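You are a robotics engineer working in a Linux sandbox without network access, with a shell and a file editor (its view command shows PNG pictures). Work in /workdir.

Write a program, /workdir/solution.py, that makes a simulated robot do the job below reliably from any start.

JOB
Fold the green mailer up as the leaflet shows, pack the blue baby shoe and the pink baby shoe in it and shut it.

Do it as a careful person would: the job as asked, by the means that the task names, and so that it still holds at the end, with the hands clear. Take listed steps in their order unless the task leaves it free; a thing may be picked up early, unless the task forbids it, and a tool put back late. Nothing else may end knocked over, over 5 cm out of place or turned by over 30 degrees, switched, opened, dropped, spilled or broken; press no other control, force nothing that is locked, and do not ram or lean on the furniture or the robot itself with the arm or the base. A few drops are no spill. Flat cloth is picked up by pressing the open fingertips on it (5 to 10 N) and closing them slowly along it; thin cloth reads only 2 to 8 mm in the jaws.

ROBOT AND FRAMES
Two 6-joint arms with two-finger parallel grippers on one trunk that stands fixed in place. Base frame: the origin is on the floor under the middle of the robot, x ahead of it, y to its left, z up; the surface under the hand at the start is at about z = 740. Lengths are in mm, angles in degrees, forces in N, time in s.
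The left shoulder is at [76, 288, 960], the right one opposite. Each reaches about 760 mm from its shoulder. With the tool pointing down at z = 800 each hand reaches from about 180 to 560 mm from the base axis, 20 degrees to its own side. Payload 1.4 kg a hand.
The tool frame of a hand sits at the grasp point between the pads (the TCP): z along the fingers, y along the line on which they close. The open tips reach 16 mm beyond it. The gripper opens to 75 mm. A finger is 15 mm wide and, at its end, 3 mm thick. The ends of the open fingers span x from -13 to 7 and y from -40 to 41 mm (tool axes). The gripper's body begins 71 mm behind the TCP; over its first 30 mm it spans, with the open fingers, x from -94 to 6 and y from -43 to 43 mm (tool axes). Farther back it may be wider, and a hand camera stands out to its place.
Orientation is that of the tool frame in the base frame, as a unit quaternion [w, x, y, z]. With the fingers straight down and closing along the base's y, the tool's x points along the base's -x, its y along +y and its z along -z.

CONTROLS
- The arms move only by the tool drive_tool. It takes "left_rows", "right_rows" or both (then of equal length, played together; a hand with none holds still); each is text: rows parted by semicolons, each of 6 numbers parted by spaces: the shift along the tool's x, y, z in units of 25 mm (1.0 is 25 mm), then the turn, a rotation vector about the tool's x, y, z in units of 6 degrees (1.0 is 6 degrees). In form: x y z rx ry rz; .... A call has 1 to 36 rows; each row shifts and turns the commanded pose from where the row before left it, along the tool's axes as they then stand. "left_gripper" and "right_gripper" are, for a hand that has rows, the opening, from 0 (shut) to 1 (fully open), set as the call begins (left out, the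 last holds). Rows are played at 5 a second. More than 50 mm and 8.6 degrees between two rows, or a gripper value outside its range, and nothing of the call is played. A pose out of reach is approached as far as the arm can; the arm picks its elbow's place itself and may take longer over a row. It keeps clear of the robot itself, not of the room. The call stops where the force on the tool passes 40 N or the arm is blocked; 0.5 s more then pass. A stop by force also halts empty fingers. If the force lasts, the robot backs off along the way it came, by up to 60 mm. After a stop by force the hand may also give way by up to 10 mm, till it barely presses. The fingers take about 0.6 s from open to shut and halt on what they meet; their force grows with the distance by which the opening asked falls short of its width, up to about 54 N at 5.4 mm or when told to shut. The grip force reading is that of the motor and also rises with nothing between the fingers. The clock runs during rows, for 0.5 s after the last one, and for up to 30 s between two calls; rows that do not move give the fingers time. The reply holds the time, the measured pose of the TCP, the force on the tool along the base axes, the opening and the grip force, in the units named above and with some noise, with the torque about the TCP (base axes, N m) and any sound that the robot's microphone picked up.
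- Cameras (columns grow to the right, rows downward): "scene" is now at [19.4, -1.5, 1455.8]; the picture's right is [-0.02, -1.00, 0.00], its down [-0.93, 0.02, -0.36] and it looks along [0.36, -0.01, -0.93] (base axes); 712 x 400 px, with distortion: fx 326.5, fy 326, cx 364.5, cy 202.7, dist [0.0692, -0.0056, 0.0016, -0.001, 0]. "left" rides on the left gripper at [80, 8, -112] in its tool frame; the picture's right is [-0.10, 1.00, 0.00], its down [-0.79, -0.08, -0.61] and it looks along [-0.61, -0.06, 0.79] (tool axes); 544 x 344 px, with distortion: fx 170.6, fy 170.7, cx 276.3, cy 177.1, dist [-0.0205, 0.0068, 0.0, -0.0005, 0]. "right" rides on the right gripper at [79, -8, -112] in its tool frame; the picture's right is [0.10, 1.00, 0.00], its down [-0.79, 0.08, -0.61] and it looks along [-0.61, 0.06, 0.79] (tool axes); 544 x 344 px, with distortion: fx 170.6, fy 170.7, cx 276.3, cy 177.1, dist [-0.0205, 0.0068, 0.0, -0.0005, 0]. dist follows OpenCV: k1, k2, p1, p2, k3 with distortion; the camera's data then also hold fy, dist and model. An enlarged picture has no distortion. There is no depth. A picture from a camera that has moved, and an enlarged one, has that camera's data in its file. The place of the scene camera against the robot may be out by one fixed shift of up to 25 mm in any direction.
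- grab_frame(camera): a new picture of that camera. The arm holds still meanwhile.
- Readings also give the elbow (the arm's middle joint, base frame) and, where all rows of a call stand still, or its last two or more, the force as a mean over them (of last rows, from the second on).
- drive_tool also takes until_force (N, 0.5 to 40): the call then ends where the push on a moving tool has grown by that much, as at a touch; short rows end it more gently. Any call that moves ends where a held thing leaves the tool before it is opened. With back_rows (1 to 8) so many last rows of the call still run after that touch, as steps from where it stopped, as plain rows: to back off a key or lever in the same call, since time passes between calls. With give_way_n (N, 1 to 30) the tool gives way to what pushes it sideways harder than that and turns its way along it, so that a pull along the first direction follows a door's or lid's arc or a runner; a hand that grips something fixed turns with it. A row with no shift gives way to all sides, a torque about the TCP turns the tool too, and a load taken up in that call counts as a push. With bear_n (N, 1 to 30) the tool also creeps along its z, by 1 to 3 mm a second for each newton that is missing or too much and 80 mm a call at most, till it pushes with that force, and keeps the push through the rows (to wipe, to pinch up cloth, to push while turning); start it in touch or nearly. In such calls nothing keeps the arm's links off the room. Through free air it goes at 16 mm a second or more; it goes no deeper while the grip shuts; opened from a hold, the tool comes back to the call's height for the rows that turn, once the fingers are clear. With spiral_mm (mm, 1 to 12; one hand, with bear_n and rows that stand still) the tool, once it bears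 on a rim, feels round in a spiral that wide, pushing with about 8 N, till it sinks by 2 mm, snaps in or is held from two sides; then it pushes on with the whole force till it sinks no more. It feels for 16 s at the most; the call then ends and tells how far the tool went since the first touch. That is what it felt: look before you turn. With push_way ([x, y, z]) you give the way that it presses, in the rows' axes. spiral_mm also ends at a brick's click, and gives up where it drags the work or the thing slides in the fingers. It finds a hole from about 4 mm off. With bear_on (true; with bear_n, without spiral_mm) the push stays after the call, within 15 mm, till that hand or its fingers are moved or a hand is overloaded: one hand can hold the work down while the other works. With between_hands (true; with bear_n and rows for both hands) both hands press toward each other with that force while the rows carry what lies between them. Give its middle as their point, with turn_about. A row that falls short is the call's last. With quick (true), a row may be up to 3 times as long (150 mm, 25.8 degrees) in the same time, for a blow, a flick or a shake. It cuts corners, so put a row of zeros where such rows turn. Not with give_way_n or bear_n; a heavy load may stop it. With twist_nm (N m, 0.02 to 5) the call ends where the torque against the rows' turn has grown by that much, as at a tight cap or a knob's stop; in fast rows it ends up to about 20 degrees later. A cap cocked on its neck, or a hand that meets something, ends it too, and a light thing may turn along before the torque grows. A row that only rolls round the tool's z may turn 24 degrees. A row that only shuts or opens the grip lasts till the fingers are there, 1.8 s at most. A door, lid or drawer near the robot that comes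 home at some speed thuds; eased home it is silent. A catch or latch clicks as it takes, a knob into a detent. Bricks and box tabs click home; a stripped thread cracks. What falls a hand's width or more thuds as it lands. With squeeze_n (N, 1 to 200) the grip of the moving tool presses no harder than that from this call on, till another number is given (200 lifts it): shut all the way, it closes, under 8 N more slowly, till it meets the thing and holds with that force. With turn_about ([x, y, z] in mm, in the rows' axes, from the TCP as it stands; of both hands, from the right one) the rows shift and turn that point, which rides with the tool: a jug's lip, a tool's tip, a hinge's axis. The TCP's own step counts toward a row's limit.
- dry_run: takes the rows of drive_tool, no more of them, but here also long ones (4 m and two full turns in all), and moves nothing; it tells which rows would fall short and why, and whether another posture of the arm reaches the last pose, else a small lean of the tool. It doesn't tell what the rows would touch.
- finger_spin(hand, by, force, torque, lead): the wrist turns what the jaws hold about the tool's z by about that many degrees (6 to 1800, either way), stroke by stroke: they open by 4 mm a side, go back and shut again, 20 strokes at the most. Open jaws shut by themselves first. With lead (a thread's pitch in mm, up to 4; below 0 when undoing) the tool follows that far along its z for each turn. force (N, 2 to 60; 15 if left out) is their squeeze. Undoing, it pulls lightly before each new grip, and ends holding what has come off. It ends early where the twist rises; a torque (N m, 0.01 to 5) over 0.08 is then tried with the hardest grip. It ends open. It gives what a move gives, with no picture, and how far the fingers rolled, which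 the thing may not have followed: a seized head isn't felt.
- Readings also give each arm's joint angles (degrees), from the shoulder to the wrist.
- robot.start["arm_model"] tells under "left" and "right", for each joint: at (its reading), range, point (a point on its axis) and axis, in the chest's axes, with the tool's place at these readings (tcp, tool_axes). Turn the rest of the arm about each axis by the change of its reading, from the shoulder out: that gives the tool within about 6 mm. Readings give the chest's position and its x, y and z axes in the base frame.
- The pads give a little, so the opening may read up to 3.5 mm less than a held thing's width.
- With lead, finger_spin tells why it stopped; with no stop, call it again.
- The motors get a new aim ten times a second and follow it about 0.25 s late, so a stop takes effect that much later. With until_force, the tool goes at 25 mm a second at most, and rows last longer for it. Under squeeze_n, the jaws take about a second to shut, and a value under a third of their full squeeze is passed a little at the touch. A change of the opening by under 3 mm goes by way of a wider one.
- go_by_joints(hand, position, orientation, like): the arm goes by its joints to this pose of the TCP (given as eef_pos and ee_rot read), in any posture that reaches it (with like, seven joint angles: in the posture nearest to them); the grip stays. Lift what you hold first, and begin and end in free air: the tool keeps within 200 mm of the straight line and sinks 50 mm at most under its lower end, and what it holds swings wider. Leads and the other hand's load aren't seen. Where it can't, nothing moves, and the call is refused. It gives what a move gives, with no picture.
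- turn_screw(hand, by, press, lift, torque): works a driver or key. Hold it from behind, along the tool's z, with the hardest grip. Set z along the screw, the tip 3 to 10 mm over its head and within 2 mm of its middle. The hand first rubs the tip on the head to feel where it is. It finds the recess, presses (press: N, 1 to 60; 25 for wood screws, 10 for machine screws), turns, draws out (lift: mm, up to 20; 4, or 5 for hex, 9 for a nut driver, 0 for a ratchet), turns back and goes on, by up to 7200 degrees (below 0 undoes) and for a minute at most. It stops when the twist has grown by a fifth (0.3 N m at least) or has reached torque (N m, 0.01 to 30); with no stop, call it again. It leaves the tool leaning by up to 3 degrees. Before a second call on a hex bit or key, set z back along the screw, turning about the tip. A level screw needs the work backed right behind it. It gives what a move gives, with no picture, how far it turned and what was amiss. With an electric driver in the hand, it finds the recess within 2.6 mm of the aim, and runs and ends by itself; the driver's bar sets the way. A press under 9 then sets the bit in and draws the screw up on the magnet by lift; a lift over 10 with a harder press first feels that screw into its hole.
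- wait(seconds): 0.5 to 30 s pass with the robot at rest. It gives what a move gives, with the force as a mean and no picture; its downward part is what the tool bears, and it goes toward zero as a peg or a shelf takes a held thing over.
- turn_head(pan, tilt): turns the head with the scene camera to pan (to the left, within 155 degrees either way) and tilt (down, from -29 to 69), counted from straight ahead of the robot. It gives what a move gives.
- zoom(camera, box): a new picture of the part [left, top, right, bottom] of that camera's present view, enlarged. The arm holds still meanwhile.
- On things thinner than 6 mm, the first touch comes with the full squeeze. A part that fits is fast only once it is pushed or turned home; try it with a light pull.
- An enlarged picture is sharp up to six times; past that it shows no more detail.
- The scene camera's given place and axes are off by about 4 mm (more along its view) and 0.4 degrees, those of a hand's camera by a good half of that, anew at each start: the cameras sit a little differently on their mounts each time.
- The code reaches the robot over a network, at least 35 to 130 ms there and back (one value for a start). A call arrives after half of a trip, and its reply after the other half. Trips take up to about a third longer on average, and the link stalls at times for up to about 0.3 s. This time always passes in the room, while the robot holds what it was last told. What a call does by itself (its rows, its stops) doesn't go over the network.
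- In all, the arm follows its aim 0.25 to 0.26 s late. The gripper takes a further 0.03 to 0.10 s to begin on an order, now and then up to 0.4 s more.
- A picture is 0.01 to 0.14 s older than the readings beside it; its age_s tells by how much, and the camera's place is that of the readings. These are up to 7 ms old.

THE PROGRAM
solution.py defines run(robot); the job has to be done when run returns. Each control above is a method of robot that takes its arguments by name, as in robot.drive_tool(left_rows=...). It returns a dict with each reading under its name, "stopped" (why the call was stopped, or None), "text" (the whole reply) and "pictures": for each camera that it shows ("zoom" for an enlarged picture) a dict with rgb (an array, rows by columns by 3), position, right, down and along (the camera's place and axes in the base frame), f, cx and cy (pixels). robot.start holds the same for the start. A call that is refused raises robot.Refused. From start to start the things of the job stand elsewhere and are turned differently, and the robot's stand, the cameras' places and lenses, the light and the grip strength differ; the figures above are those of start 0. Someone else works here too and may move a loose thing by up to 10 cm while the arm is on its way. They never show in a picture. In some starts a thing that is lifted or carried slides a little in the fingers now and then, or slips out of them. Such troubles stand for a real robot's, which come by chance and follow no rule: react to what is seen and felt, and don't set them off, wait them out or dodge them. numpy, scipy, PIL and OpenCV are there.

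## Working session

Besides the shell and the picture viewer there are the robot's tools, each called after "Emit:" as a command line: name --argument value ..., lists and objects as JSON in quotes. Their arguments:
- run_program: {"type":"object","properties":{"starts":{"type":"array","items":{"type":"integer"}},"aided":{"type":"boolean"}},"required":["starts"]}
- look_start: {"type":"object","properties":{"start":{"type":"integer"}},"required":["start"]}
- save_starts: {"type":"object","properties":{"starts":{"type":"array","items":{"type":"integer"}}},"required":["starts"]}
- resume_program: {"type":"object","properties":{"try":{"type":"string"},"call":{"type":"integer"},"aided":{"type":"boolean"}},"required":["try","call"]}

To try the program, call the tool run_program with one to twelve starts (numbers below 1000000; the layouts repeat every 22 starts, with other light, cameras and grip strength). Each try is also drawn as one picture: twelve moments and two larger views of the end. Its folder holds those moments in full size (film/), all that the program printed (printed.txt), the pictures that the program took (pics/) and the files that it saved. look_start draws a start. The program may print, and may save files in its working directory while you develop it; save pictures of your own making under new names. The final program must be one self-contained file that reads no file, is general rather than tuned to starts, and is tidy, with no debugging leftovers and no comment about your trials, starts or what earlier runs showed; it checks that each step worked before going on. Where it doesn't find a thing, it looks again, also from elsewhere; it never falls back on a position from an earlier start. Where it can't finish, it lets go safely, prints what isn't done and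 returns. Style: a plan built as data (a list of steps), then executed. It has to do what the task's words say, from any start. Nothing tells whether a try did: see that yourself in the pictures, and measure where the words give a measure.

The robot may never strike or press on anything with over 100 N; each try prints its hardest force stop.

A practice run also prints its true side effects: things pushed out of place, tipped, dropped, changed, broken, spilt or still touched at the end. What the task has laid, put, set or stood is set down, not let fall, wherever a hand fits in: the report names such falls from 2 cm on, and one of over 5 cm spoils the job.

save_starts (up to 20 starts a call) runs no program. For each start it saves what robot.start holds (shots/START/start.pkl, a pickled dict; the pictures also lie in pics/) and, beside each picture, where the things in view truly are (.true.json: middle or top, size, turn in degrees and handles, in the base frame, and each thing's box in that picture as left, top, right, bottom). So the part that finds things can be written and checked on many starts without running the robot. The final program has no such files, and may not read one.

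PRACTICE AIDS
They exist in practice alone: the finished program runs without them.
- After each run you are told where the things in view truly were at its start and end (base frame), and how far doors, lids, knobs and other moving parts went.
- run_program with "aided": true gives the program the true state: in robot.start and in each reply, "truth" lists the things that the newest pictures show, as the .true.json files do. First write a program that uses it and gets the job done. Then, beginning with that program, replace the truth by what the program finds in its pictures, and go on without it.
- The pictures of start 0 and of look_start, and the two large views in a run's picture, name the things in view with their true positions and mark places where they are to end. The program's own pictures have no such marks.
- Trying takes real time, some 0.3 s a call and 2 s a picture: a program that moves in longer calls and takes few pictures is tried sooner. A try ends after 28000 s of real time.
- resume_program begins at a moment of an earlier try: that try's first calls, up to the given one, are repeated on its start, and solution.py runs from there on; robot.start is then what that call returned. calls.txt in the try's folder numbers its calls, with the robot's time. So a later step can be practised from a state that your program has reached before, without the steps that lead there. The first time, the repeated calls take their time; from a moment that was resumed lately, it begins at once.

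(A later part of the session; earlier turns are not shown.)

```bash
cd /workdir; ls; ls dev; cat dev/mk.sh; cat dev/last.sh; cat dev/mont.py
```

```text
__pycache__
dev
pics
runs
shots
solution.py
start0
e.py
geo.py
last.sh
lib0.py
lib1.py
lib2.py
lib3.py
mk.sh
mont.py
p0.py
p1.py
p2.py
p3.py
t1.py
t2.py
t3.py
util.py
#!/bin/bash
cd /workdir; cat "$@" > solution.py; python3 -m py_compile solution.py
#!/bin/bash
# last.sh cols width [first-call-number]  : montage of the newest run's pictures
cd /workdir; d=$(ls -d runs/* | tail -1); fs=""
for f in $d/pics/*.png; do n=$(basename $f | cut -d_ -f1); if [ $((10#$n)) -ge ${3:-3} ]; then fs="$fs $f"; fi; done
dev/mont.py $1 $2 $fs; tail -1 $d/calls.txt; date
#!/usr/bin/env python3
import sys,glob
from PIL import Image,ImageDraw
# mont.py cols width files...
c=int(sys.argv[1]); w=int(sys.argv[2]); fs=[f for a in sys.argv[3:] for f in sorted(glob.glob(a))]
ims=[Image.open(f).convert('RGB') for f in fs]
ims=[i.resize((w,int(i.height*w/i.width)),Image.LANCZOS) for i in ims]
h=max(i.height for i in ims)
W=Image.new('RGB',(w*c,h*((len(ims)+c-1)//c)))
for k,(i,f) in enumerate(zip(ims,fs)):
    ImageDraw.Draw(i).text((3,3),f.split('/')[-1],fill=(255,255,0)); W.paste(i,(w*(k%c),h*(k//c)))
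W.save('/workdir/pics/m.png'); print(W.size,len(fs))
```

```bash
cd /workdir/dev; cat p0.py p1.py p2.py p3.py
```

```text
"""Folds the green mailer, packs both baby shoes in it and shuts it."""
from collections import namedtuple

import cv2
import numpy as np
from scipy import ndimage
from scipy.optimize import least_squares
from scipy.spatial.transform import Rotation

TABLE_Z = 740.0
U, V, Z = np.eye(3)


class Failed(Exception):
    """A step did not reach its goal."""


# ---------------------------------------------------------------- geometry

def vec(*values):
    return np.array(values, float)


def unit(v):
    return np.asarray(v, float) / np.linalg.norm(v)


def sin(deg):
    return np.sin(np.radians(deg))


def cos(deg):
    return np.cos(np.radians(deg))


def wrap(deg):
    return (deg + 180) % 360 - 180


def turn(axis, deg):
    x, y, z = unit(axis)
    k = np.array([[0, -z, y], [z, 0, -x], [-y, x, 0]])
    return np.eye(3) + sin(deg) * k + (1 - cos(deg)) * k @ k


def rotvec(matrix):
    return Rotation.from_matrix(matrix).as_rotvec()


def rotmat(vector):
    return Rotation.from_rotvec(vector).as_matrix()


def grip_axes(along, camera):
    """Tool axes with the fingers pointing `along` and the hand's camera on the side `camera`."""
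    z = unit(along)
    x = unit(camera - np.dot(camera, z) * z)
    return np.column_stack([x, np.cross(z, x), z])


def tool(lean, toward, camera):
    """Tool axes: the fingers lean from straight down toward one azimuth, the camera stands toward another."""
    return turn([sin(toward), -cos(toward), 0], lean) @ grip_axes(-Z, vec(cos(camera), sin(camera), 0))


def steps(first, last, pitch):
    return np.linspace(first, last, int(np.ceil(abs(last - first) / pitch)) + 1)


# ---------------------------------------------------------------- the mailer
# Mailer frame: origin under the middle of the base, u to the right, v toward the lid, z up.

CARD = 2.6
Panel = namedtuple("Panel", "parent hinge out outline")


def both_halves(half):
    return half + [(-u, v) for u, v in half[::-1]]


def cut_blank():
    """The panels of the flat blank: each one's parent, a point of its crease, the way out from it and its outline."""
    ear = [(84.2, 67), (139.5, 67), (143.5, 71), (143.5, 118.3), (119, 132), (84.2, 134.3)]
    wing = [(77, 138), (86, 139.5), (97, 144.5), (108, 152), (119, 163), (130, 177), (139.5, 191.5), (139.5, 230),
            (77, 253)]
    panels = {
        "base": (None, (0, 0), V, both_halves([(87.6, -63.7), (87.6, 63.7)])),
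        "front": ("base", (0, -63.7), -V, both_halves([(5, -126), (11, -136), (84.2, -136), (84.2, -63.7)])),
        "back": ("base", (0, 63.7), V, both_halves([(84.2, 63.7), (84.2, 136)])),
        "lid": ("back", (0, 136), V, both_halves([(77, 136), (77, 259)])),
        "tuck": ("lid", (0, 259), V, both_halves([(71.7, 259), (71.7, 303), (70, 311), (66, 318), (59, 323), (50, 325)])),
    }
    for name, side in (("right", 1), ("left", -1)):
        for part, parent, outline in (
                ("front ear", "front", [(u, -v) for u, v in ear[::-1]]),
                ("back ear", "back", ear),
                ("wing", "lid", wing),
                ("outer", "base", [(87.6, -65), (160.6, -65), (160.6, 65), (87.6, 65)]),
                ("top", name + " outer", [(160.6, -61), (166.6, -61), (166.6, 61), (160.6, 61)]),
                ("inner", name + " top", [(166.6, -61), (236.8, -57.5), (236.8, 57.5), (166.6, 61)])):
            panels[f"{name} {part}"] = (parent, (side * outline[0][0], 0), side * U,
                                        [(side * u, v) for u, v in outline[::side]])
    return {name: Panel(parent, vec(*hinge, CARD / 2), out, np.array([(u, v, CARD / 2) for u, v in outline]))
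            for name, (parent, hinge, out, outline) in panels.items()}


PANELS = cut_blank()


def inside_outline(outline, points):
    a, b = outline[:, None, :2], np.roll(outline, -1, 0)[:, None, :2]
    x, y = points[None, :, 0], points[None, :, 1]
    rise = b[..., 1] - a[..., 1] + 1e-9
    crossing = ((a[..., 1] > y) != (b[..., 1] > y)) & (x < a[..., 0] + (y - a[..., 1]) * (b[..., 0] - a[..., 0]) / rise)
    return crossing.sum(0) % 2 == 1


def rim_of(outline, pitch=5):
    """Points along an outline, with its direction there."""
    points, directions = [], []
    for a, b in zip(outline, np.roll(outline, -1, 0)):
        count = int(np.linalg.norm(b - a) / pitch)
        points += [a + (b - a) * (k + 0.5) / count for k in range(count)]
        directions += [unit(b - a)] * count
    return np.array(points), np.array(directions)


RIMS = {name: rim_of(panel.outline) for name, panel in PANELS.items()}


class Mailer:
    """Where the mailer lies (base frame) and how far each crease is folded."""

    def __init__(self, x, y, yaw, folds=None):
        self.x, self.y, self.yaw = x, y, yaw
        self.folds = dict(folds or dict.fromkeys(PANELS, 0.0))

    @property
    def origin(self):
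        return vec(self.x, self.y, TABLE_Z)

    @property
    def axes(self):
        return turn(Z, self.yaw)

    def changed(self, shift=(0, 0, 0), **folds):
        return Mailer(self.x + shift[0], self.y + shift[1], self.yaw + shift[2], {**self.folds, **folds})

    def placements(self):
        """For each panel, the turn and shift that take it from the flat blank to the base frame."""
        placed = {None: (self.axes, self.origin)}
        for name, panel in PANELS.items():
            rot, shift = placed[panel.parent]
            fold = turn(np.cross(panel.out, Z), self.folds[name])
            placed[name] = rot @ fold, shift + rot @ (panel.hinge - fold @ panel.hinge)
        del placed[None]
        return placed

    def hits(self, eye, points):
        """For each point, how far along the line from the eye to it the first panel lies (1 is at the point)."""
        nearest = np.full(len(points), np.inf)
        for name, (rot, shift) in self.placements().items():
            start, rays = (eye - shift) @ rot, (points - eye) @ rot
            share = (CARD / 2 - start[2]) / (rays[:, 2] + 1e-9)
            hit = (share > 0) & inside_outline(PANELS[name].outline, start + share[:, None] * rays)
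            nearest = np.where(hit, np.minimum(nearest, share), nearest)
        return nearest

    def rims(self, eye, names=PANELS):
        """Points on the rims of the panels' faces toward the eye, with the way along the rim and the way out of it."""
        placed, found = self.placements(), []
        for name in names:
            rot, shift = placed[name]
            points, along = RIMS[name]
            face = np.sign(((eye - shift) @ rot)[2] - CARD / 2) * CARD / 2 * Z
            found.append([(points + face) @ rot.T + shift, along @ rot.T, np.cross(along, Z) @ rot.T])
        return [np.vstack(column) for column in zip(*found)]

    def silhouette(self, eye):
        points, along, out = self.rims(eye)
        free = np.isinf(self.hits(eye, points + 2.5 * out)) & np.isinf(self.hits(eye, points + 6 * out))
        return points[free], along[free], out[free]


# ---------------------------------------------------------------- arms

JOINTS = [0, 1, 3, 4, 5, 6]
JOINT_STIFFNESS = vec(200, 200, 200, 28, 13, 8)  # N m per radian
JOINT_OFFSETS = {"left": vec(0.87, 1.4, -1.6, 1.7, 3.12, -0.85), "right": vec(0.37, -0.6, 1.45, -1.82, 0.72, 2.95)}
FULL_OPENING = 75.0
SHUT_TIP = vec(-1, 0, 16)

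# A point of a path: where the working point of the hand is, the tool's axes and the force that it bears with.
Way = namedtuple("Way", "at axes force", defaults=(None, np.zeros(3)))


class Chain:
    """The kinematics of one arm, in the base frame."""

    def __init__(self, model, chest):
        self.zero = np.array(model["at"], float)[JOINTS]
        self.limits = np.array(model["range"], float)[JOINTS]
        self.points = np.array(model["point"], float)[JOINTS] + chest
        self.axes = np.array(model["axis"], float)[JOINTS]
        self.axes /= np.linalg.norm(self.axes, axis=1)[:, None]
        self.tcp = np.array(model["tcp"], float) + chest
        self.tool = Rotation.from_matrix(np.array(model["tool_axes"], float).T).as_matrix()

    def forward(self, q):
        rot, shift, points, axes = np.eye(3), np.zeros(3), [], []
        for angle, axis, point in zip(q - self.zero, self.axes, self.points):
            points.append(rot @ point + shift)
            axes.append(rot @ axis)
            step = turn(axis, angle)
            shift = shift + rot @ (point - step @ point)
            rot = rot @ step
        return rot @ self.tcp + shift, rot @ self.tool, np.array(points), np.array(axes)

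    def inverse(self, at, axes, q):
        """The joint angles of a pose, and how many degrees they stay inside their limits."""
        for _ in range(40):
            tcp, rot, points, joint_axes = self.forward(q)
            miss = np.r_[at - tcp, 150 * rotvec(axes @ rot.T)]
            if np.abs(miss).max() < 0.05:
                break
            jac = np.r_[np.cross(joint_axes, tcp - points).T, 150 * joint_axes.T]
            change = np.degrees(np.linalg.solve(jac.T @ jac + 25 * np.eye(6), jac.T @ miss))
            q = q + change * min(1, 20 / np.abs(change).max())
            q[2] = max(q[2], -10)
        if np.abs(miss).max() > 1:
            return q, -99.0
        return q, min((q - self.limits[:, 0]).min(), (self.limits[:, 1] - q).min())


class Arm:
    """One arm. Its paths are given in its own view of the mailer frame, where u counts toward its own side."""

    def __init__(self, start, name):
        self.name, self.side = name, 1 if name == "right" else -1
        self.mirror = np.diag([self.side, 1, 1.0])
        self.tool_mirror = np.diag([1, self.side, 1.0])
        self.chain = Chain(start["arm_model"][name], vec(*start["chest position"]))
        self.offsets = JOINT_OFFSETS[name]
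        self.mount = np.zeros(6)
        self.tip = SHUT_TIP
        self.read(start)
        self.start_over()

    def read(self, reply):
        w, x, y, z = reply[self.name + "_ee_rot"]
        self.reading = vec(*reply[self.name + "_eef_pos"]), Rotation.from_quat([x, y, z, w]).as_matrix()
        self.angles = vec(*reply[self.name + "_joint angles"])[JOINTS]
        self.force = vec(*reply[self.name + "_wrist_force"])
        self.opening = float(reply[self.name + "_gripper_width"])

    def start_over(self):
        """Takes the measured pose for the commanded one."""
        self.told, self.told_angles, self.bias = self.reading, self.angles, np.zeros(3)
        self.aim = Way(*self.actual())

    def corrected(self, reading, offsets):
        """The true pose of the tool for a pose that the motors read."""
        q, _ = self.chain.inverse(*reading, self.angles)
        return self.chain.forward(q + offsets)[:2]

    def actual(self):
        tcp, axes = self.corrected(self.reading, self.offsets)
        return tcp + axes @ self.tip, axes

    def work_with(self, tip):
        """Makes another point of the hand the one that paths move."""
        tip = self.tool_mirror @ tip
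        self.aim = self.aim._replace(at=self.aim.at + self.aim.axes @ (tip - self.tip))
        self.tip = tip

    def rows_to(self, way):
        """The rows that take the hand to a way point (base frame), allowing for the joints' offsets and give."""
        at = way.at + self.bias
        q, margin = self.chain.inverse(at - way.axes @ self.tip, way.axes, self.told_angles)
        _, _, points, axes = self.chain.forward(q)
        torques = np.cross(axes, at - points) @ way.force / 1000
        goal, goal_axes = self.chain.forward(q - self.offsets + np.degrees(torques / JOINT_STIFFNESS))[:2]
        if margin < 0:
            raise Failed(f"the {self.name} hand cannot reach {np.round(way.at)}")
        at, axes = self.told
        self.told, self.told_angles = (goal, goal_axes), q
        return np.r_[axes.T @ (goal - at) / 25, np.degrees(rotvec(axes.T @ goal_axes)) / 6]


class Hands:
    """Moves the two arms along paths given in the mailer frame."""

    def __init__(self, robot):
        self.robot = robot
        self.left, self.right = Arm(robot.start, "left"), Arm(robot.start, "right")
        self.both = self.left, self.right
        self.frame = Mailer(390, 0, -90)
        self.heard = ""

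    def other(self, arm):
        return self.left if arm is self.right else self.right

    def to_base(self, arm, way, axes):
        way = way if isinstance(way, Way) else Way(way)
        rot = self.frame.axes @ arm.mirror
        axes = axes if way.axes is None else rot @ way.axes @ arm.tool_mirror
        return Way(self.frame.origin + rot @ np.asarray(way.at, float), axes, rot @ np.asarray(way.force, float))

    def own(self, arm, point):
        return arm.mirror @ self.frame.axes.T @ (point - self.frame.origin)

    def where(self, arm):
        return self.own(arm, arm.actual()[0])

    def aimed(self, arm):
        return self.own(arm, arm.aim.at)

    def felt(self, arm):
        return arm.mirror @ self.frame.axes.T @ arm.force

    def move(self, arm, *path, opening=None, **how):
        self.move_together({arm: path}, {} if opening is None else {arm: opening}, **how)

    def move_together(self, paths, openings=None, **how):
        aims = {}
        for arm, path in paths.items():
            aims[arm] = [arm.aim]
            for way in path:
                aims[arm].append(self.to_base(arm, way, aims[arm][-1].axes))
        self.follow(aims, openings, **how)

    def follow(self, aims, openings=None, pace=30, rest=0, **extra):
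        """Plays way points (base frame) at so many mm a row, all arms in step, then `rest` still rows."""
        ways = {arm: [] for arm in aims}
        for k in range(1, max(map(len, aims.values()))):
            legs = {arm: (aim[min(k, len(aim)) - 1], aim[min(k, len(aim) - 1)]) for arm, aim in aims.items()}
            count = 1 + int(max(max(np.linalg.norm(b.at - a.at) / pace, np.linalg.norm(b.force - a.force) / 3,
                                    np.degrees(np.linalg.norm(rotvec(a.axes.T @ b.axes))) / 7) for a, b in legs.values()))
            for arm, (a, b) in legs.items():
                swing = rotvec(a.axes.T @ b.axes)
                ways[arm] += [Way(a.at + t * (b.at - a.at), a.axes @ rotmat(t * swing), a.force + t * (b.force - a.force))
                              for t in np.arange(1, count + 1) / count]
        before = {arm: (arm.told, arm.told_angles) for arm in aims}
        try:
            rows = {arm: [arm.rows_to(way) for way in ways[arm]] + [np.zeros(6)] * rest for arm in aims}
        except Failed:
            for arm in aims:
                arm.told, arm.told_angles = before[arm]
            raise
        for arm in aims:
            arm.aim = aims[arm][-1]
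        extra.update({arm.name + "_gripper": width / FULL_OPENING for arm, width in (openings or {}).items()})
        for k in range(0, max(map(len, rows.values())), 36):
            self.drive({arm: part[k:k + 36] for arm, part in rows.items()}, extra)

    def drive(self, rows, extra):
        texts = {arm.name + "_rows": ";".join(" ".join(f"{x:.4f}" for x in row) for row in part)
                 for arm, part in rows.items()}
        reply = self.robot.drive_tool(**texts, **extra)
        self.take(reply)
        short = [line for line in reply["text"].splitlines() if "out of reach" in line]
        if reply["stopped"] or short:
            for arm in rows:
                arm.start_over()
            raise Failed(f"a move was cut short ({reply['stopped'] or short[0]})")

    def take(self, reply):
        for arm in self.both:
            arm.read(reply)
        self.heard += "".join(line for line in reply["text"].splitlines() if "sound" in line or "heard" in line)

    def settle(self, *arms, within=0.8, tries=3):
        """Works off what the joints' friction leaves between the aim and the hand."""
        for _ in range(tries):
            misses = {arm: arm.actual()[0] - arm.aim.at for arm in arms}
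            if max(np.abs(miss).max() for miss in misses.values()) < within:
                break
            for arm, miss in misses.items():
                arm.bias = np.clip(arm.bias - 0.9 * miss, -15, 15)
            self.follow({arm: [arm.aim] * 2 for arm in arms}, rest=1)

    def travel(self, arm, *path, **how):
        """A move through free air, which needs none of the last pose's corrections."""
        arm.bias = np.zeros(3)
        self.move(arm, *path, **how)

    def touch(self, arm, at, press=5):
        """Sets the hand down near a point; returns the height at which it reads as just touching."""
        self.move(arm, at + 7 * Z, pace=15, rest=2)
        self.settle(arm, within=1.2, tries=2)
        for depth in (3, 6, 9):
            self.move(arm, at - depth * Z, Way(at - depth * Z, None, (3 - press) * Z), pace=5, rest=2)
            if arm.force[2] > 3.5:
                break
        return self.where(arm)[2] + (arm.force[2] - 2) / 7.5


# ---------------------------------------------------------------- pictures

CARD_TINT = vec(0.63, -0.06)  # log(green / red) and log(green / blue) of the card, less those of the table


class Picture:
    """A picture with its camera's place (base frame)."""

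    def __init__(self, shot, wood=None):
        self.rgb = shot["rgb"].astype(np.float32)
        self.eye = vec(*shot["position"])
        self.axes = Rotation.from_matrix(np.array([shot["right"], shot["down"], shot["along"]], float).T).as_matrix()
        self.focal = vec(shot["f"], shot.get("fy") or shot["f"])
        self.centre = vec(shot["cx"], shot["cy"])
        self.dist = np.zeros(5) if shot.get("dist") is None else vec(*shot["dist"])
        self.size = vec(*self.rgb.shape[1::-1])
        self.logs = np.log(cv2.GaussianBlur(self.rgb, (0, 0), 0.8) + 4)
        tint = self.logs[..., [1]] - self.logs[..., [0, 2]]
        woody = (tint[..., 0] < -0.08) & (tint[..., 1] > 0.15) & (tint[..., 1] < 0.6)
        self.wood = np.median(tint[woody], 0) if woody.mean() > 0.05 else vec(-0.2, 0.32) if wood is None else wood
        self.tint = (tint - self.wood).astype(np.float32)
        self.green = cv2.GaussianBlur(self.rgb[..., 1] - float(np.exp(self.wood[0])) * self.rgb[..., 0], (0, 0), 0.6)

    def project(self, points):
        local = (points - self.eye) @ self.axes
        depth = np.maximum(local[..., 2], 1e-3)
        x, y = np.clip(local[..., 0] / depth, -2.5, 2.5), np.clip(local[..., 1] / depth, -2.5, 2.5)
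        k1, k2, p1, p2, k3 = self.dist
        r2 = x * x + y * y
        k = 1 + r2 * (k1 + r2 * (k2 + r2 * k3))
        bent = [x * k + 2 * p1 * x * y + p2 * (r2 + 2 * x * x), y * k + p1 * (r2 + 2 * y * y) + 2 * p2 * x * y]
        return self.centre + self.focal * np.stack(bent, -1)

    def shows(self, pixels, margin=2):
        return ((pixels > margin) & (pixels < self.size - 1 - margin)).all(-1)

    def sample(self, image, pixels):
        flat = pixels.reshape(-1, 2)
        padded = np.pad(flat, ((0, -len(flat) % 1024), (0, 0))).reshape(-1, 1024, 2).astype(np.float32)
        values = cv2.remap(image, padded, None, cv2.INTER_LINEAR, borderMode=cv2.BORDER_REPLICATE)
        return values.reshape(-1, *image.shape[2:])[:len(flat)].reshape(*pixels.shape[:-1], *image.shape[2:])

    def across(self, points, along, out):
        """Where rim points show, the direction across the rim in the picture, and the pixels that a mm makes there."""
        pixels = self.project(points)
        tangent = self.project(points + along) - pixels
        normal = tangent[:, ::-1] * [1, -1] / (np.linalg.norm(tangent, axis=1)[:, None] + 1e-9)
        normal *= np.where(((self.project(points + out) - pixels) * normal).sum(1) < 0, -1, 1)[:, None]
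        return pixels, normal, self.focal[0] / np.maximum((points - self.eye) @ self.axes[:, 2], 1)

    def card_edges(self, points, along, out, reach):
        """Seeks, across each rim point and up to `reach` mm off, where card ends and table begins."""
        pixels, normal, scale = self.across(points, along, out)
        span = max(3, int(reach * np.median(scale))) + 3
        offsets = np.arange(-span, span + 0.1, 0.5)
        probes = pixels[:, None] + normal[:, None] * offsets[:, None]
        green, tint = self.sample(self.green, probes), self.sample(self.tint, probes)
        edge = is_card(tint[:, :-12]) & is_table(tint[:, 12:]) & self.shows(probes[:, :-12]) & self.shows(probes[:, 12:])
        first = ((green[:, 4:-8] - green[:, 8:-4] + 1) * edge).argmax(1)
        rows = np.arange(len(points))
        slope = green[rows[:, None], first[:, None] + np.arange(13)]
        level = (slope[:, 0] + slope[:, -1]) / 2
        last = np.clip((slope < level[:, None]).argmax(1), 1, 12)
        high, low = slope[rows, last - 1], slope[rows, last]
        offset = offsets[first] + 0.5 * (last - 1 + np.clip((high - level) / np.maximum(high - low, 1e-6), 0, 1))
        found = edge[rows, first]
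        return points[found], (pixels + normal * offset[:, None])[found], (normal / scale[:, None])[found]


def is_card(tint):
    return (np.abs(tint[..., 0] - CARD_TINT[0]) < 0.2) & (np.abs(tint[..., 1] - CARD_TINT[1]) < 0.13)


def is_table(tint):
    return (np.abs(tint[..., 0]) < 0.11) & (np.abs(tint[..., 1]) < 0.14)


def fit_outline(picture, mailer, freedom, reaches):
    """The small turn and shift (about the mailer's middle) that lay its outline on the one in the picture.

    freedom lists which of the shifts along x, y, z and turns about them may change. Returns the turn, the shift
    and the number of rim points that agree.
    """
    def motion(values):
        full = np.zeros(6)
        full[list(freedom)] = values
        rot = rotmat(full[3:] / 200)
        return rot, mailer.origin + full[:3] - rot @ mailer.origin

    def misses(values):
        rot, shift = motion(values)
        return np.r_[((picture.project(own @ rot.T + shift) - pixels) * normals).sum(1), 0.02 * values]

    points, along, out = mailer.silhouette(picture.eye)
    values = np.zeros(len(freedom))
    for reach in reaches:
        rot, shift = motion(values)
        found, pixels, normals = picture.card_edges(points @ rot.T + shift, along @ rot.T, out @ rot.T, reach)
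        own = (found - shift) @ rot
        values = least_squares(misses, values, loss="cauchy", f_scale=reach / 6).x
    return *motion(values), int((np.abs(misses(values)[:len(own)]) < 1.5).sum())


class TopView:
    """The table as the scene camera shows it, laid out on a grid of the base frame."""
    CELL = 4.0
    XS, YS = np.arange(40, 960, CELL), np.arange(-800, 800, CELL)

    def __init__(self, picture):
        x, y = np.meshgrid(self.XS, self.YS, indexing="ij")
        self.points = np.stack([x, y, np.full_like(x, TABLE_Z)], -1)
        pixels = picture.project(self.points)
        self.seen = picture.shows(pixels)
        self.tint = picture.sample(picture.tint, pixels)
        self.light = picture.sample(picture.logs[..., 1], pixels)
        self.card, self.table = is_card(self.tint) & self.seen, is_table(self.tint) & self.seen

    @classmethod
    def stamp(cls, yaw, half=90):
        """The flat blank, turned, as a mask around the middle cell."""
        mask = np.zeros((2 * half + 1,) * 2, np.uint8)
        for panel in PANELS.values():
            corners = (panel.outline @ turn(Z, yaw).T)[:, 1::-1] / cls.CELL + half
            cv2.fillPoly(mask, [np.round(corners * 16).astype(np.int32)], 1, shift=4)
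        return mask

    @staticmethod
    def overlap(field, stamp):
        return cv2.filter2D(field.astype(np.float32), -1, stamp.astype(np.float32), borderType=cv2.BORDER_CONSTANT)

    def find_blank(self):
        """The pose of the flat blank that covers most card and least table, and the share of it that shows as card."""
        field, best = self.card * 1.0 - self.table, (-np.inf,)
        for yaw in range(-180, 180, 4):
            stamp = self.stamp(yaw)
            scores = self.overlap(field, stamp) / stamp.sum()
            i, j = np.unravel_index(scores.argmax(), scores.shape)
            best = max(best, (scores[i, j], self.XS[i], self.YS[j], yaw))
        return Mailer(*best[1:]), best[0]
```

View /workdir/start0/pics/000_scene.png

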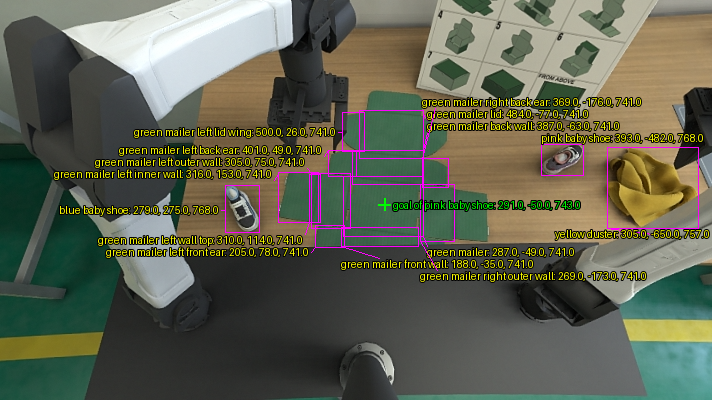

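```bash
cd /workdir; cat dev/lib3.py dev/e.py dev/t1.py dev/t2.py dev/t3.py; ls runs; ls runs/021_start12 runs/021_start12/pics; cat runs/021_start12/calls.txt | tail -30
```

```text
from scipy.spatial.transform import Slerp
DQ={'left':A(0.87,1.4,-1.6,1.7,3.12,-0.85),'right':A(0.37,-0.6,1.45,-1.82,0.72,2.95)}
KP=A(200,200,200,28,13,8)
TIP=A(-1,0,16); Z=A(0,0,1)
def sd(a): return np.sin(np.radians(a))
def cd(a): return np.cos(np.radians(a))
class Rig(Bot):
    """poses are true poses of the shut fingertip, in the mailer frame"""
    def __init__(s,robot,o,yaw,state=None):
        Bot.__init__(s,robot)
        s.model=pickle.loads(MODEL) if 'arm_model' not in robot.start else robot.start
        s.ch={h:Chain(s.model,h) for h in s.cmd}
        s.q={h:np.array(s.last[h+'_joint angles'])[J] for h in s.cmd}
        s.o=A(o[0],o[1],740); s.R=rot(Z,yaw); s.F={h:np.zeros(3) for h in s.cmd}; s.bias={h:np.zeros(3) for h in s.cmd}
        s.tip={h:TIP for h in s.cmd}; s.aim={h:s.true(h) for h in s.cmd}
    def use(s,h,tip):
        p,R=s.aim[h]; tip=A(*tip); s.aim[h]=(p+R@(tip-s.tip[h]),R); s.tip[h]=tip
    def true(s,h):
        p,R=s.pose(h); q=np.array(s.last[h+'_joint angles'])[J]
        a,B,_,_=s.ch[h].fk(q); c,D,_,_=s.ch[h].fk(q+DQ[h])
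        p=p+c-a; R=D
        return s.R.T@(p+R@s.tip[h]-s.o), s.R.T@R
    def read(s,h,p,R,F):
        R=s.R@R; p=s.o+s.R@(p+s.bias[h])-R@s.tip[h]
        q,m=s.ch[h].ik(p,R,s.q[h]); s.q[h]=q; s.minm=min(s.minm,m)
        _,_,P,W=s.ch[h].fk(q); tau=np.cross(W,p+R@s.tip[h]-P)@(s.R@F)/1000
        return s.ch[h].fk(q-DQ[h]+np.degrees(tau/KP))[:2]
    def move(s,left=None,right=None,mm=20,deg=5,dn=3,rest=0,say=True,**kw):
        paths={h:pa for h,pa in (('left',left),('right',right)) if pa is not None}
        out={h:[] for h in paths}; s.minm=999
        for i in range(max(map(len,paths.values()))):
            seg={}
            for h,pa in paths.items():
                p,R=s.aim[h]; w=pa[min(i,len(pa)-1)]
                if np.ndim(w[0])==0: w=(w,)
                q=A(*w[0]); Q=w[1] if len(w)>1 and w[1] is not None else R; G=A(*w[2]) if len(w)>2 else s.F[h]
                seg[h]=(p,R,q,rv(R.T@Q),s.F[h],G); s.aim[h]=(q,Q); s.F[h]=G
            n=max(1,int(np.ceil(max(max(np.linalg.norm(q-p)/mm,np.degrees(np.linalg.norm(w))/deg,np.linalg.norm(G-F)/dn) for p,R,q,w,F,G in seg.values()))))
            for h,(p,R,q,w,F,G) in seg.items():
                for k in range(1,n+1): out[h].append(s.read(h,p+(q-p)*k/n,R@Rot.from_rotvec(w*k/n).as_matrix(),F+(G-F)*k/n))
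        for h in out: out[h]+=out[h][-1:]*rest
        if s.minm<1: print('!! joint margin',round(s.minm))
        s.go(**out,mm=49,deg=8.5,say=False,**kw)
        if 'out of reach' in s.last['text']: print([l for l in s.last['text'].split('\n') if 'reach' in l])
        if 'sound' in s.last['text'] or 'heard' in s.last['text']: print([l for l in s.last['text'].split('\n') if 'sound' in l or 'heard' in l])
        if say:
            for h in out:
                p,R=s.true(h); print('t%.0f'%s.last['time'],h[0],'aim',s.aim[h][0],'err',p-s.aim[h][0],'F',s.R.T@A(*s.last[h+'_wrist_force']),'w',s.last[h+'_gripper_width'])
        return s.last
    def settle(s,*hands,n=3,tol=0.8):
        for i in range(n):
            e={h:s.true(h)[0]-s.aim[h][0] for h in hands}
            if max(np.abs(v).max() for v in e.values())<tol: break
            for h in hands: s.bias[h]-=e[h]*0.9
            s.move(**{h:[s.aim[h]] for h in hands},rest=1,say=False)
    def shot(s,p=(0,20,40),half=150,cam='scene'):
        if cam!='scene': c=s.look(cam,[72,0,472,253])
        else: c=s.look('scene',s.zoom_at(s.o+s.R@A(*p),half,s.scene))
        s.angles(); return c
    def angles(s):
        T=s.seen.get('truth',[]); ab=lambda n:''.join(w[0] for w in n.split()[2:-1])+n.split()[-1][:4]
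        m=[t for t in T if t['name']=='green mailer']
        print('   ',' '.join('%s=%d'%(ab(t['name']),t['now']) for t in sorted(T,key=lambda t:t['name']) if 'now' in t and abs(t['now'])>.6),*[(t['centre'],t['yaw'],t['tilt']) for t in m])
def tool(lean,az,xaz):
    """fingers lean from straight down toward azimuth az; tool x toward azimuth xaz (mailer frame: 0=+u right, 90=+v lid)"""
    R=frame([0,0,-1],[cd(xaz),sd(xaz),0])
    return rot([sd(az),-cd(az),0],lean)@R

def touch(b,h,p,F=8):
    p=A(*p); b.move(**{h:[p+7*Z]},rest=2,say=False); b.settle(h,tol=1.2,n=2)
    b.move(**{h:[p-3*Z,(p-3*Z,None,(0,0,-F+3))]},rest=2,mm=5,say=False)
    q=b.true(h)[0]; f=b.last[h+'_wrist_force'][2]; zs=q[2]+(f-2)/7.5
    print('touch',q,'F',f,'zs %.1f'%zs); return zs
def lift(b,h,c,d,L,R,top=45,push=6,half=3):
    e=c*[1,1,0]+d*L
    b.move(**{h:[(e+(half+5)*d+25*Z,R)]},say=False)
    zs=touch(b,h,e+(half+5)*d)
    b.move(**{h:[(e+half*d+zs*Z,None,-push*d-3*Z),(e+half*d+zs*Z,None,-push*d)]},rest=1,dn=1)
    b.move(**{h:[(c*[1,1,0]+L*cd(a)*d+half*d+(L*sd(a)+zs)*Z,None,-push*(cd(a)*d+sd(a)*Z)) for a in np.linspace(2,top,16)]},mm=6,rest=1)
import os
def ang(b,key):
    return ' '.join('%.1f'%t['now'] for k in key for t in b.seen['truth'] if t['name'].endswith(k))
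def run(robot):
    b=Rig(robot,(386,-37),-80)
    robot.turn_head(pan=0,tilt=60); b.scene=b.look('scene')
    b.move(left=[((-30,0,60),tool(25,30,-110))],lg=0,say=False)
    b.move(left=[(-30,0,12),(-30,0,-9)],mm=10,rest=2)
    h='right'; d=A(1,0,0); w=30
    for e,L,lean,key,first,tops in ((A(143.5,-95,0),59.3,15,['right front ear','front wall'],60,(70,95,120,140)),(A(236.8,0,0),149,15,['right outer wall','right wall top','right inner wall'],40,()),(A(143.5,95,0),59.3,15,['right back ear','back wall'],60,())):
        R=tool(lean,180,-90); sg=np.sign(R[:,1]@d)
        b.use(h,(-1,sg*(w/2+1),16))
        b.move(right=[(e+10*d+40*Z,R,(0,0,0))],rg=w/75,say=False)
        zs=touch(b,h,e+6*d,F=5)
        def step(*p,**k):
            b.move(right=list(p),say=False,**k); b.look(h,[175,75,375,201])
            print(b.aim[h][0]-e,'is',b.true(h)[0]-e,'F',b.R.T@A(*b.last[h+'_wrist_force']),ang(b,key))
        c=e-L*d+(zs+1.3)*Z; r=lambda a:cd(a)*d+sd(a)*Z
        step((e+zs*Z,None,-2*d-Z),(e-2*d+zs*Z,None,-5*d),(e-2*d+zs*Z,None,-10*d),dn=2,rest=2)
        step(*[(c+(L-2)*r(a)-1.3*Z,None,-9*r(a)) for a in np.arange(5,first+1,5)],dn=2,mm=7)
        step((c+(L+3)*r(first),None,(0,0,0)),c+(L+15)*r(first),c+(L+15)*r(first/2),c+(L+15)*d+5*Z)
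        at=lambda a,q=L:(c+q*r(a)+8*R[:,2],None,(0,0,0))
        for top in tops:
            step(*[at(a) for a in np.arange(12,top+1,6)],rest=1)
            step(*[at(a) for a in np.arange(top,30,-5)],at(25,L+10),at(12,L+12),rest=1)
        b.move(right=[e+30*d+20*Z,e+30*d+80*Z],say=False)
import pickle
exec(open('/workdir/dev/p0.py').read()); exec(open('/workdir/dev/p2.py').read())
np.set_printoptions(precision=0, suppress=True, linewidth=200)
S=pickle.load(open('/workdir/shots/12/start.pkl','rb'))
ch=Chain(S['arm_model']['right'],vec(*S['chest position']))
print(ch.limits.T); q0=vec(*S['right_joint angles'])[JOINTS]; p,R,P,W=ch.forward(q0); print(P, p, (P-p)@R)
def m(at,R,x0,y0,tip=SHUT_TIP):
    B=turn(Z,-90); p=vec(x0,y0,740)+B@vec(*at)-B@R@tip; best=-99,None
    for j6 in (-60,60):
        q,mm=ch.inverse(p,B@R,np.r_[q0[:5],j6])
        if mm>best[0] or best[1] is None: best=mm,q
    return best
def show(name,at,R):
    print('%-26s'%name,*['%4d'%m(at,R,x0,y0)[0] for x0 in (360,390,420) for y0 in (-50,0,50)],m(at,R,390,0)[1])
if __name__=='__main__':
  show('pry inner',(228,0,0),tool(15,180,-90))
  for l in (25,30,40): show('under inner %d'%l,(245,0,8),tool(l,180,-90))
  show('raise inner',(88,-35,135),tool(10,180,-90))
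  show('pry wing edge',(128,200,0),tool(15,180,-90))
  show('pry wing edge l2',(128,200,0),tool(25,127,-90))
  show('pry wing curve',(115,178,0),tool(15,143,-127))
  show('pry wing curve20',(115,178,0),tool(22,143,-127))
  for a in (0,45,90,115): show('wing lift %d'%a,(128,63.7+135*cos(a),135*sin(a)),tool(45,180,-90))
  for a in (0,45,90,115): show('wing lift b %d'%a,(128,63.7+135*cos(a),135*sin(a)),tool(45,160,-110))
  show('pry front',(40,-125,0),tool(12,90,0))
  show('push front',(40,-40,50),tool(15,90,0))
  show('holder',(50,-30,0),tool(45,180,0))
  show('holder',(50,-30,0),tool(30,180,-90))
  for l in (40,55): 
    for at in ((135,75,40),(85,15,40),(62,22,40)): show('back ear %d'%l,at,tool(l,180,0))
  for at in ((135,-75,40),(85,-15,40),(62,-22,40)): show('front ear',at,tool(40,180,0))
  for at in ((135,75,150),(77,15,150),(60,20,150)): show('wing push',at,tool(55,180,0))
  for f in (0,45,90,120):
    Q=turn(U,f); show('tuck pinch %d'%f,vec(55,63.7,196)+Q@vec(0,0,35),Q@grip_axes(vec(-cos(30),0,-sin(30)),Z))
  for f in (0,45,90,120):
    Q=turn(U,f); show('tuck pinch- %d'%f,vec(55,63.7,196)+Q@vec(0,0,35),Q@grip_axes(vec(-cos(30),0,-sin(30)),-Z))
  show('tuck top',(0,63.7,235),tool(0,90,0))
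  show('tuck behind',(0,70,250),tool(0,90,0))
import json,time,pickle
for f in ('p0','p1','p2','p3'): exec(open(f'/workdir/dev/{f}.py').read())
np.set_printoptions(precision=1, suppress=True, linewidth=200)
def load(f):
    c=json.load(open(f[:-4]+'.json')); c['rgb']=cv2.imread(f)[:,:,::-1].copy(); return Picture(c)
def save(im,f='/workdir/pics/m.png'): cv2.imwrite(f,np.ascontiguousarray(im[:,:,::-1]))
exec(open('/workdir/dev/t2.py').read())
for n in range(20):
    c=load(f'/workdir/shots/{n}/pics/000_scene.png'); T={t['name']:t for t in json.load(open(f'/workdir/shots/{n}/pics/000_scene.true.json'))['things']}['green mailer']
    t=time.time(); m,s=TopView(c).find_blank(); R,sh,k=fit_outline(c,m,(0,1,2,5),(15,8,5))
    o=R@m.origin+sh
    print(n,'%.2f'%s,vec(m.x,m.y,m.yaw)-vec(*T['centre'][:2],T['yaw']),o-vec(*T['centre'][:2],740),'%.1f'%wrap(m.yaw+np.degrees(rotvec(R)[2])-T['yaw']),k,'%.1fs'%(time.time()-t))
002_start0
003_start0
004_start12
005_start12
006_start12
006_start34
007_start12
008_start12
009_start12
010_start12
010_start34
010_start56
011_start12
012_start12
013_start12
014_start12
015_start12
016_start12
016_start34
016_start56
017_start12
018_start12
019_start12
020_start12
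021_start12
runs/021_start12:
calls.txt
film
film.png
pics
printed.txt
solution.py

runs/021_start12/pics:
000_left.json
000_left.png
000_right.json
000_right.png
000_scene.json
000_scene.png
002_scene.json
002_scene.png
012_zoom.json
012_zoom.png
015_zoom.json
015_zoom.png
017_zoom.json
017_zoom.png
020_zoom.json
020_zoom.png
022_zoom.json
022_zoom.png
025_zoom.json
025_zoom.png
027_zoom.json
027_zoom.png
030_zoom.json
030_zoom.png
032_zoom.json
032_zoom.png
035_zoom.json
035_zoom.png
038_zoom.json
038_zoom.png
048_zoom.json
048_zoom.png
050_zoom.json
050_zoom.png
053_zoom.json
053_zoom.png
061_zoom.json
061_zoom.png
064_zoom.json
064_zoom.png
067_zoom.json
067_zoom.png
25 45.1 s drive_tool
26 45.2 s zoom
27 50.5 s drive_tool
28 50.6 s zoom
29 56.2 s drive_tool
30 56.5 s zoom
31 58.1 s drive_tool
32 60.1 s drive_tool
33 61.5 s drive_tool
34 62.5 s drive_tool
35 63.5 s drive_tool
36 65.1 s drive_tool
37 67.5 s drive_tool
38 67.6 s zoom
39 71.5 s drive_tool
40 71.6 s zoom
41 74.2 s drive_tool
42 74.3 s zoom
43 75.9 s drive_tool
44 78.3 s drive_tool
45 79.8 s drive_tool
46 80.8 s drive_tool
47 82.4 s drive_tool
48 84.8 s drive_tool
49 84.9 s zoom
50 87.9 s drive_tool
51 88.0 s zoom
52 90.3 s drive_tool
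53 90.3 s zoom
54 92.0 s drive_tool
```

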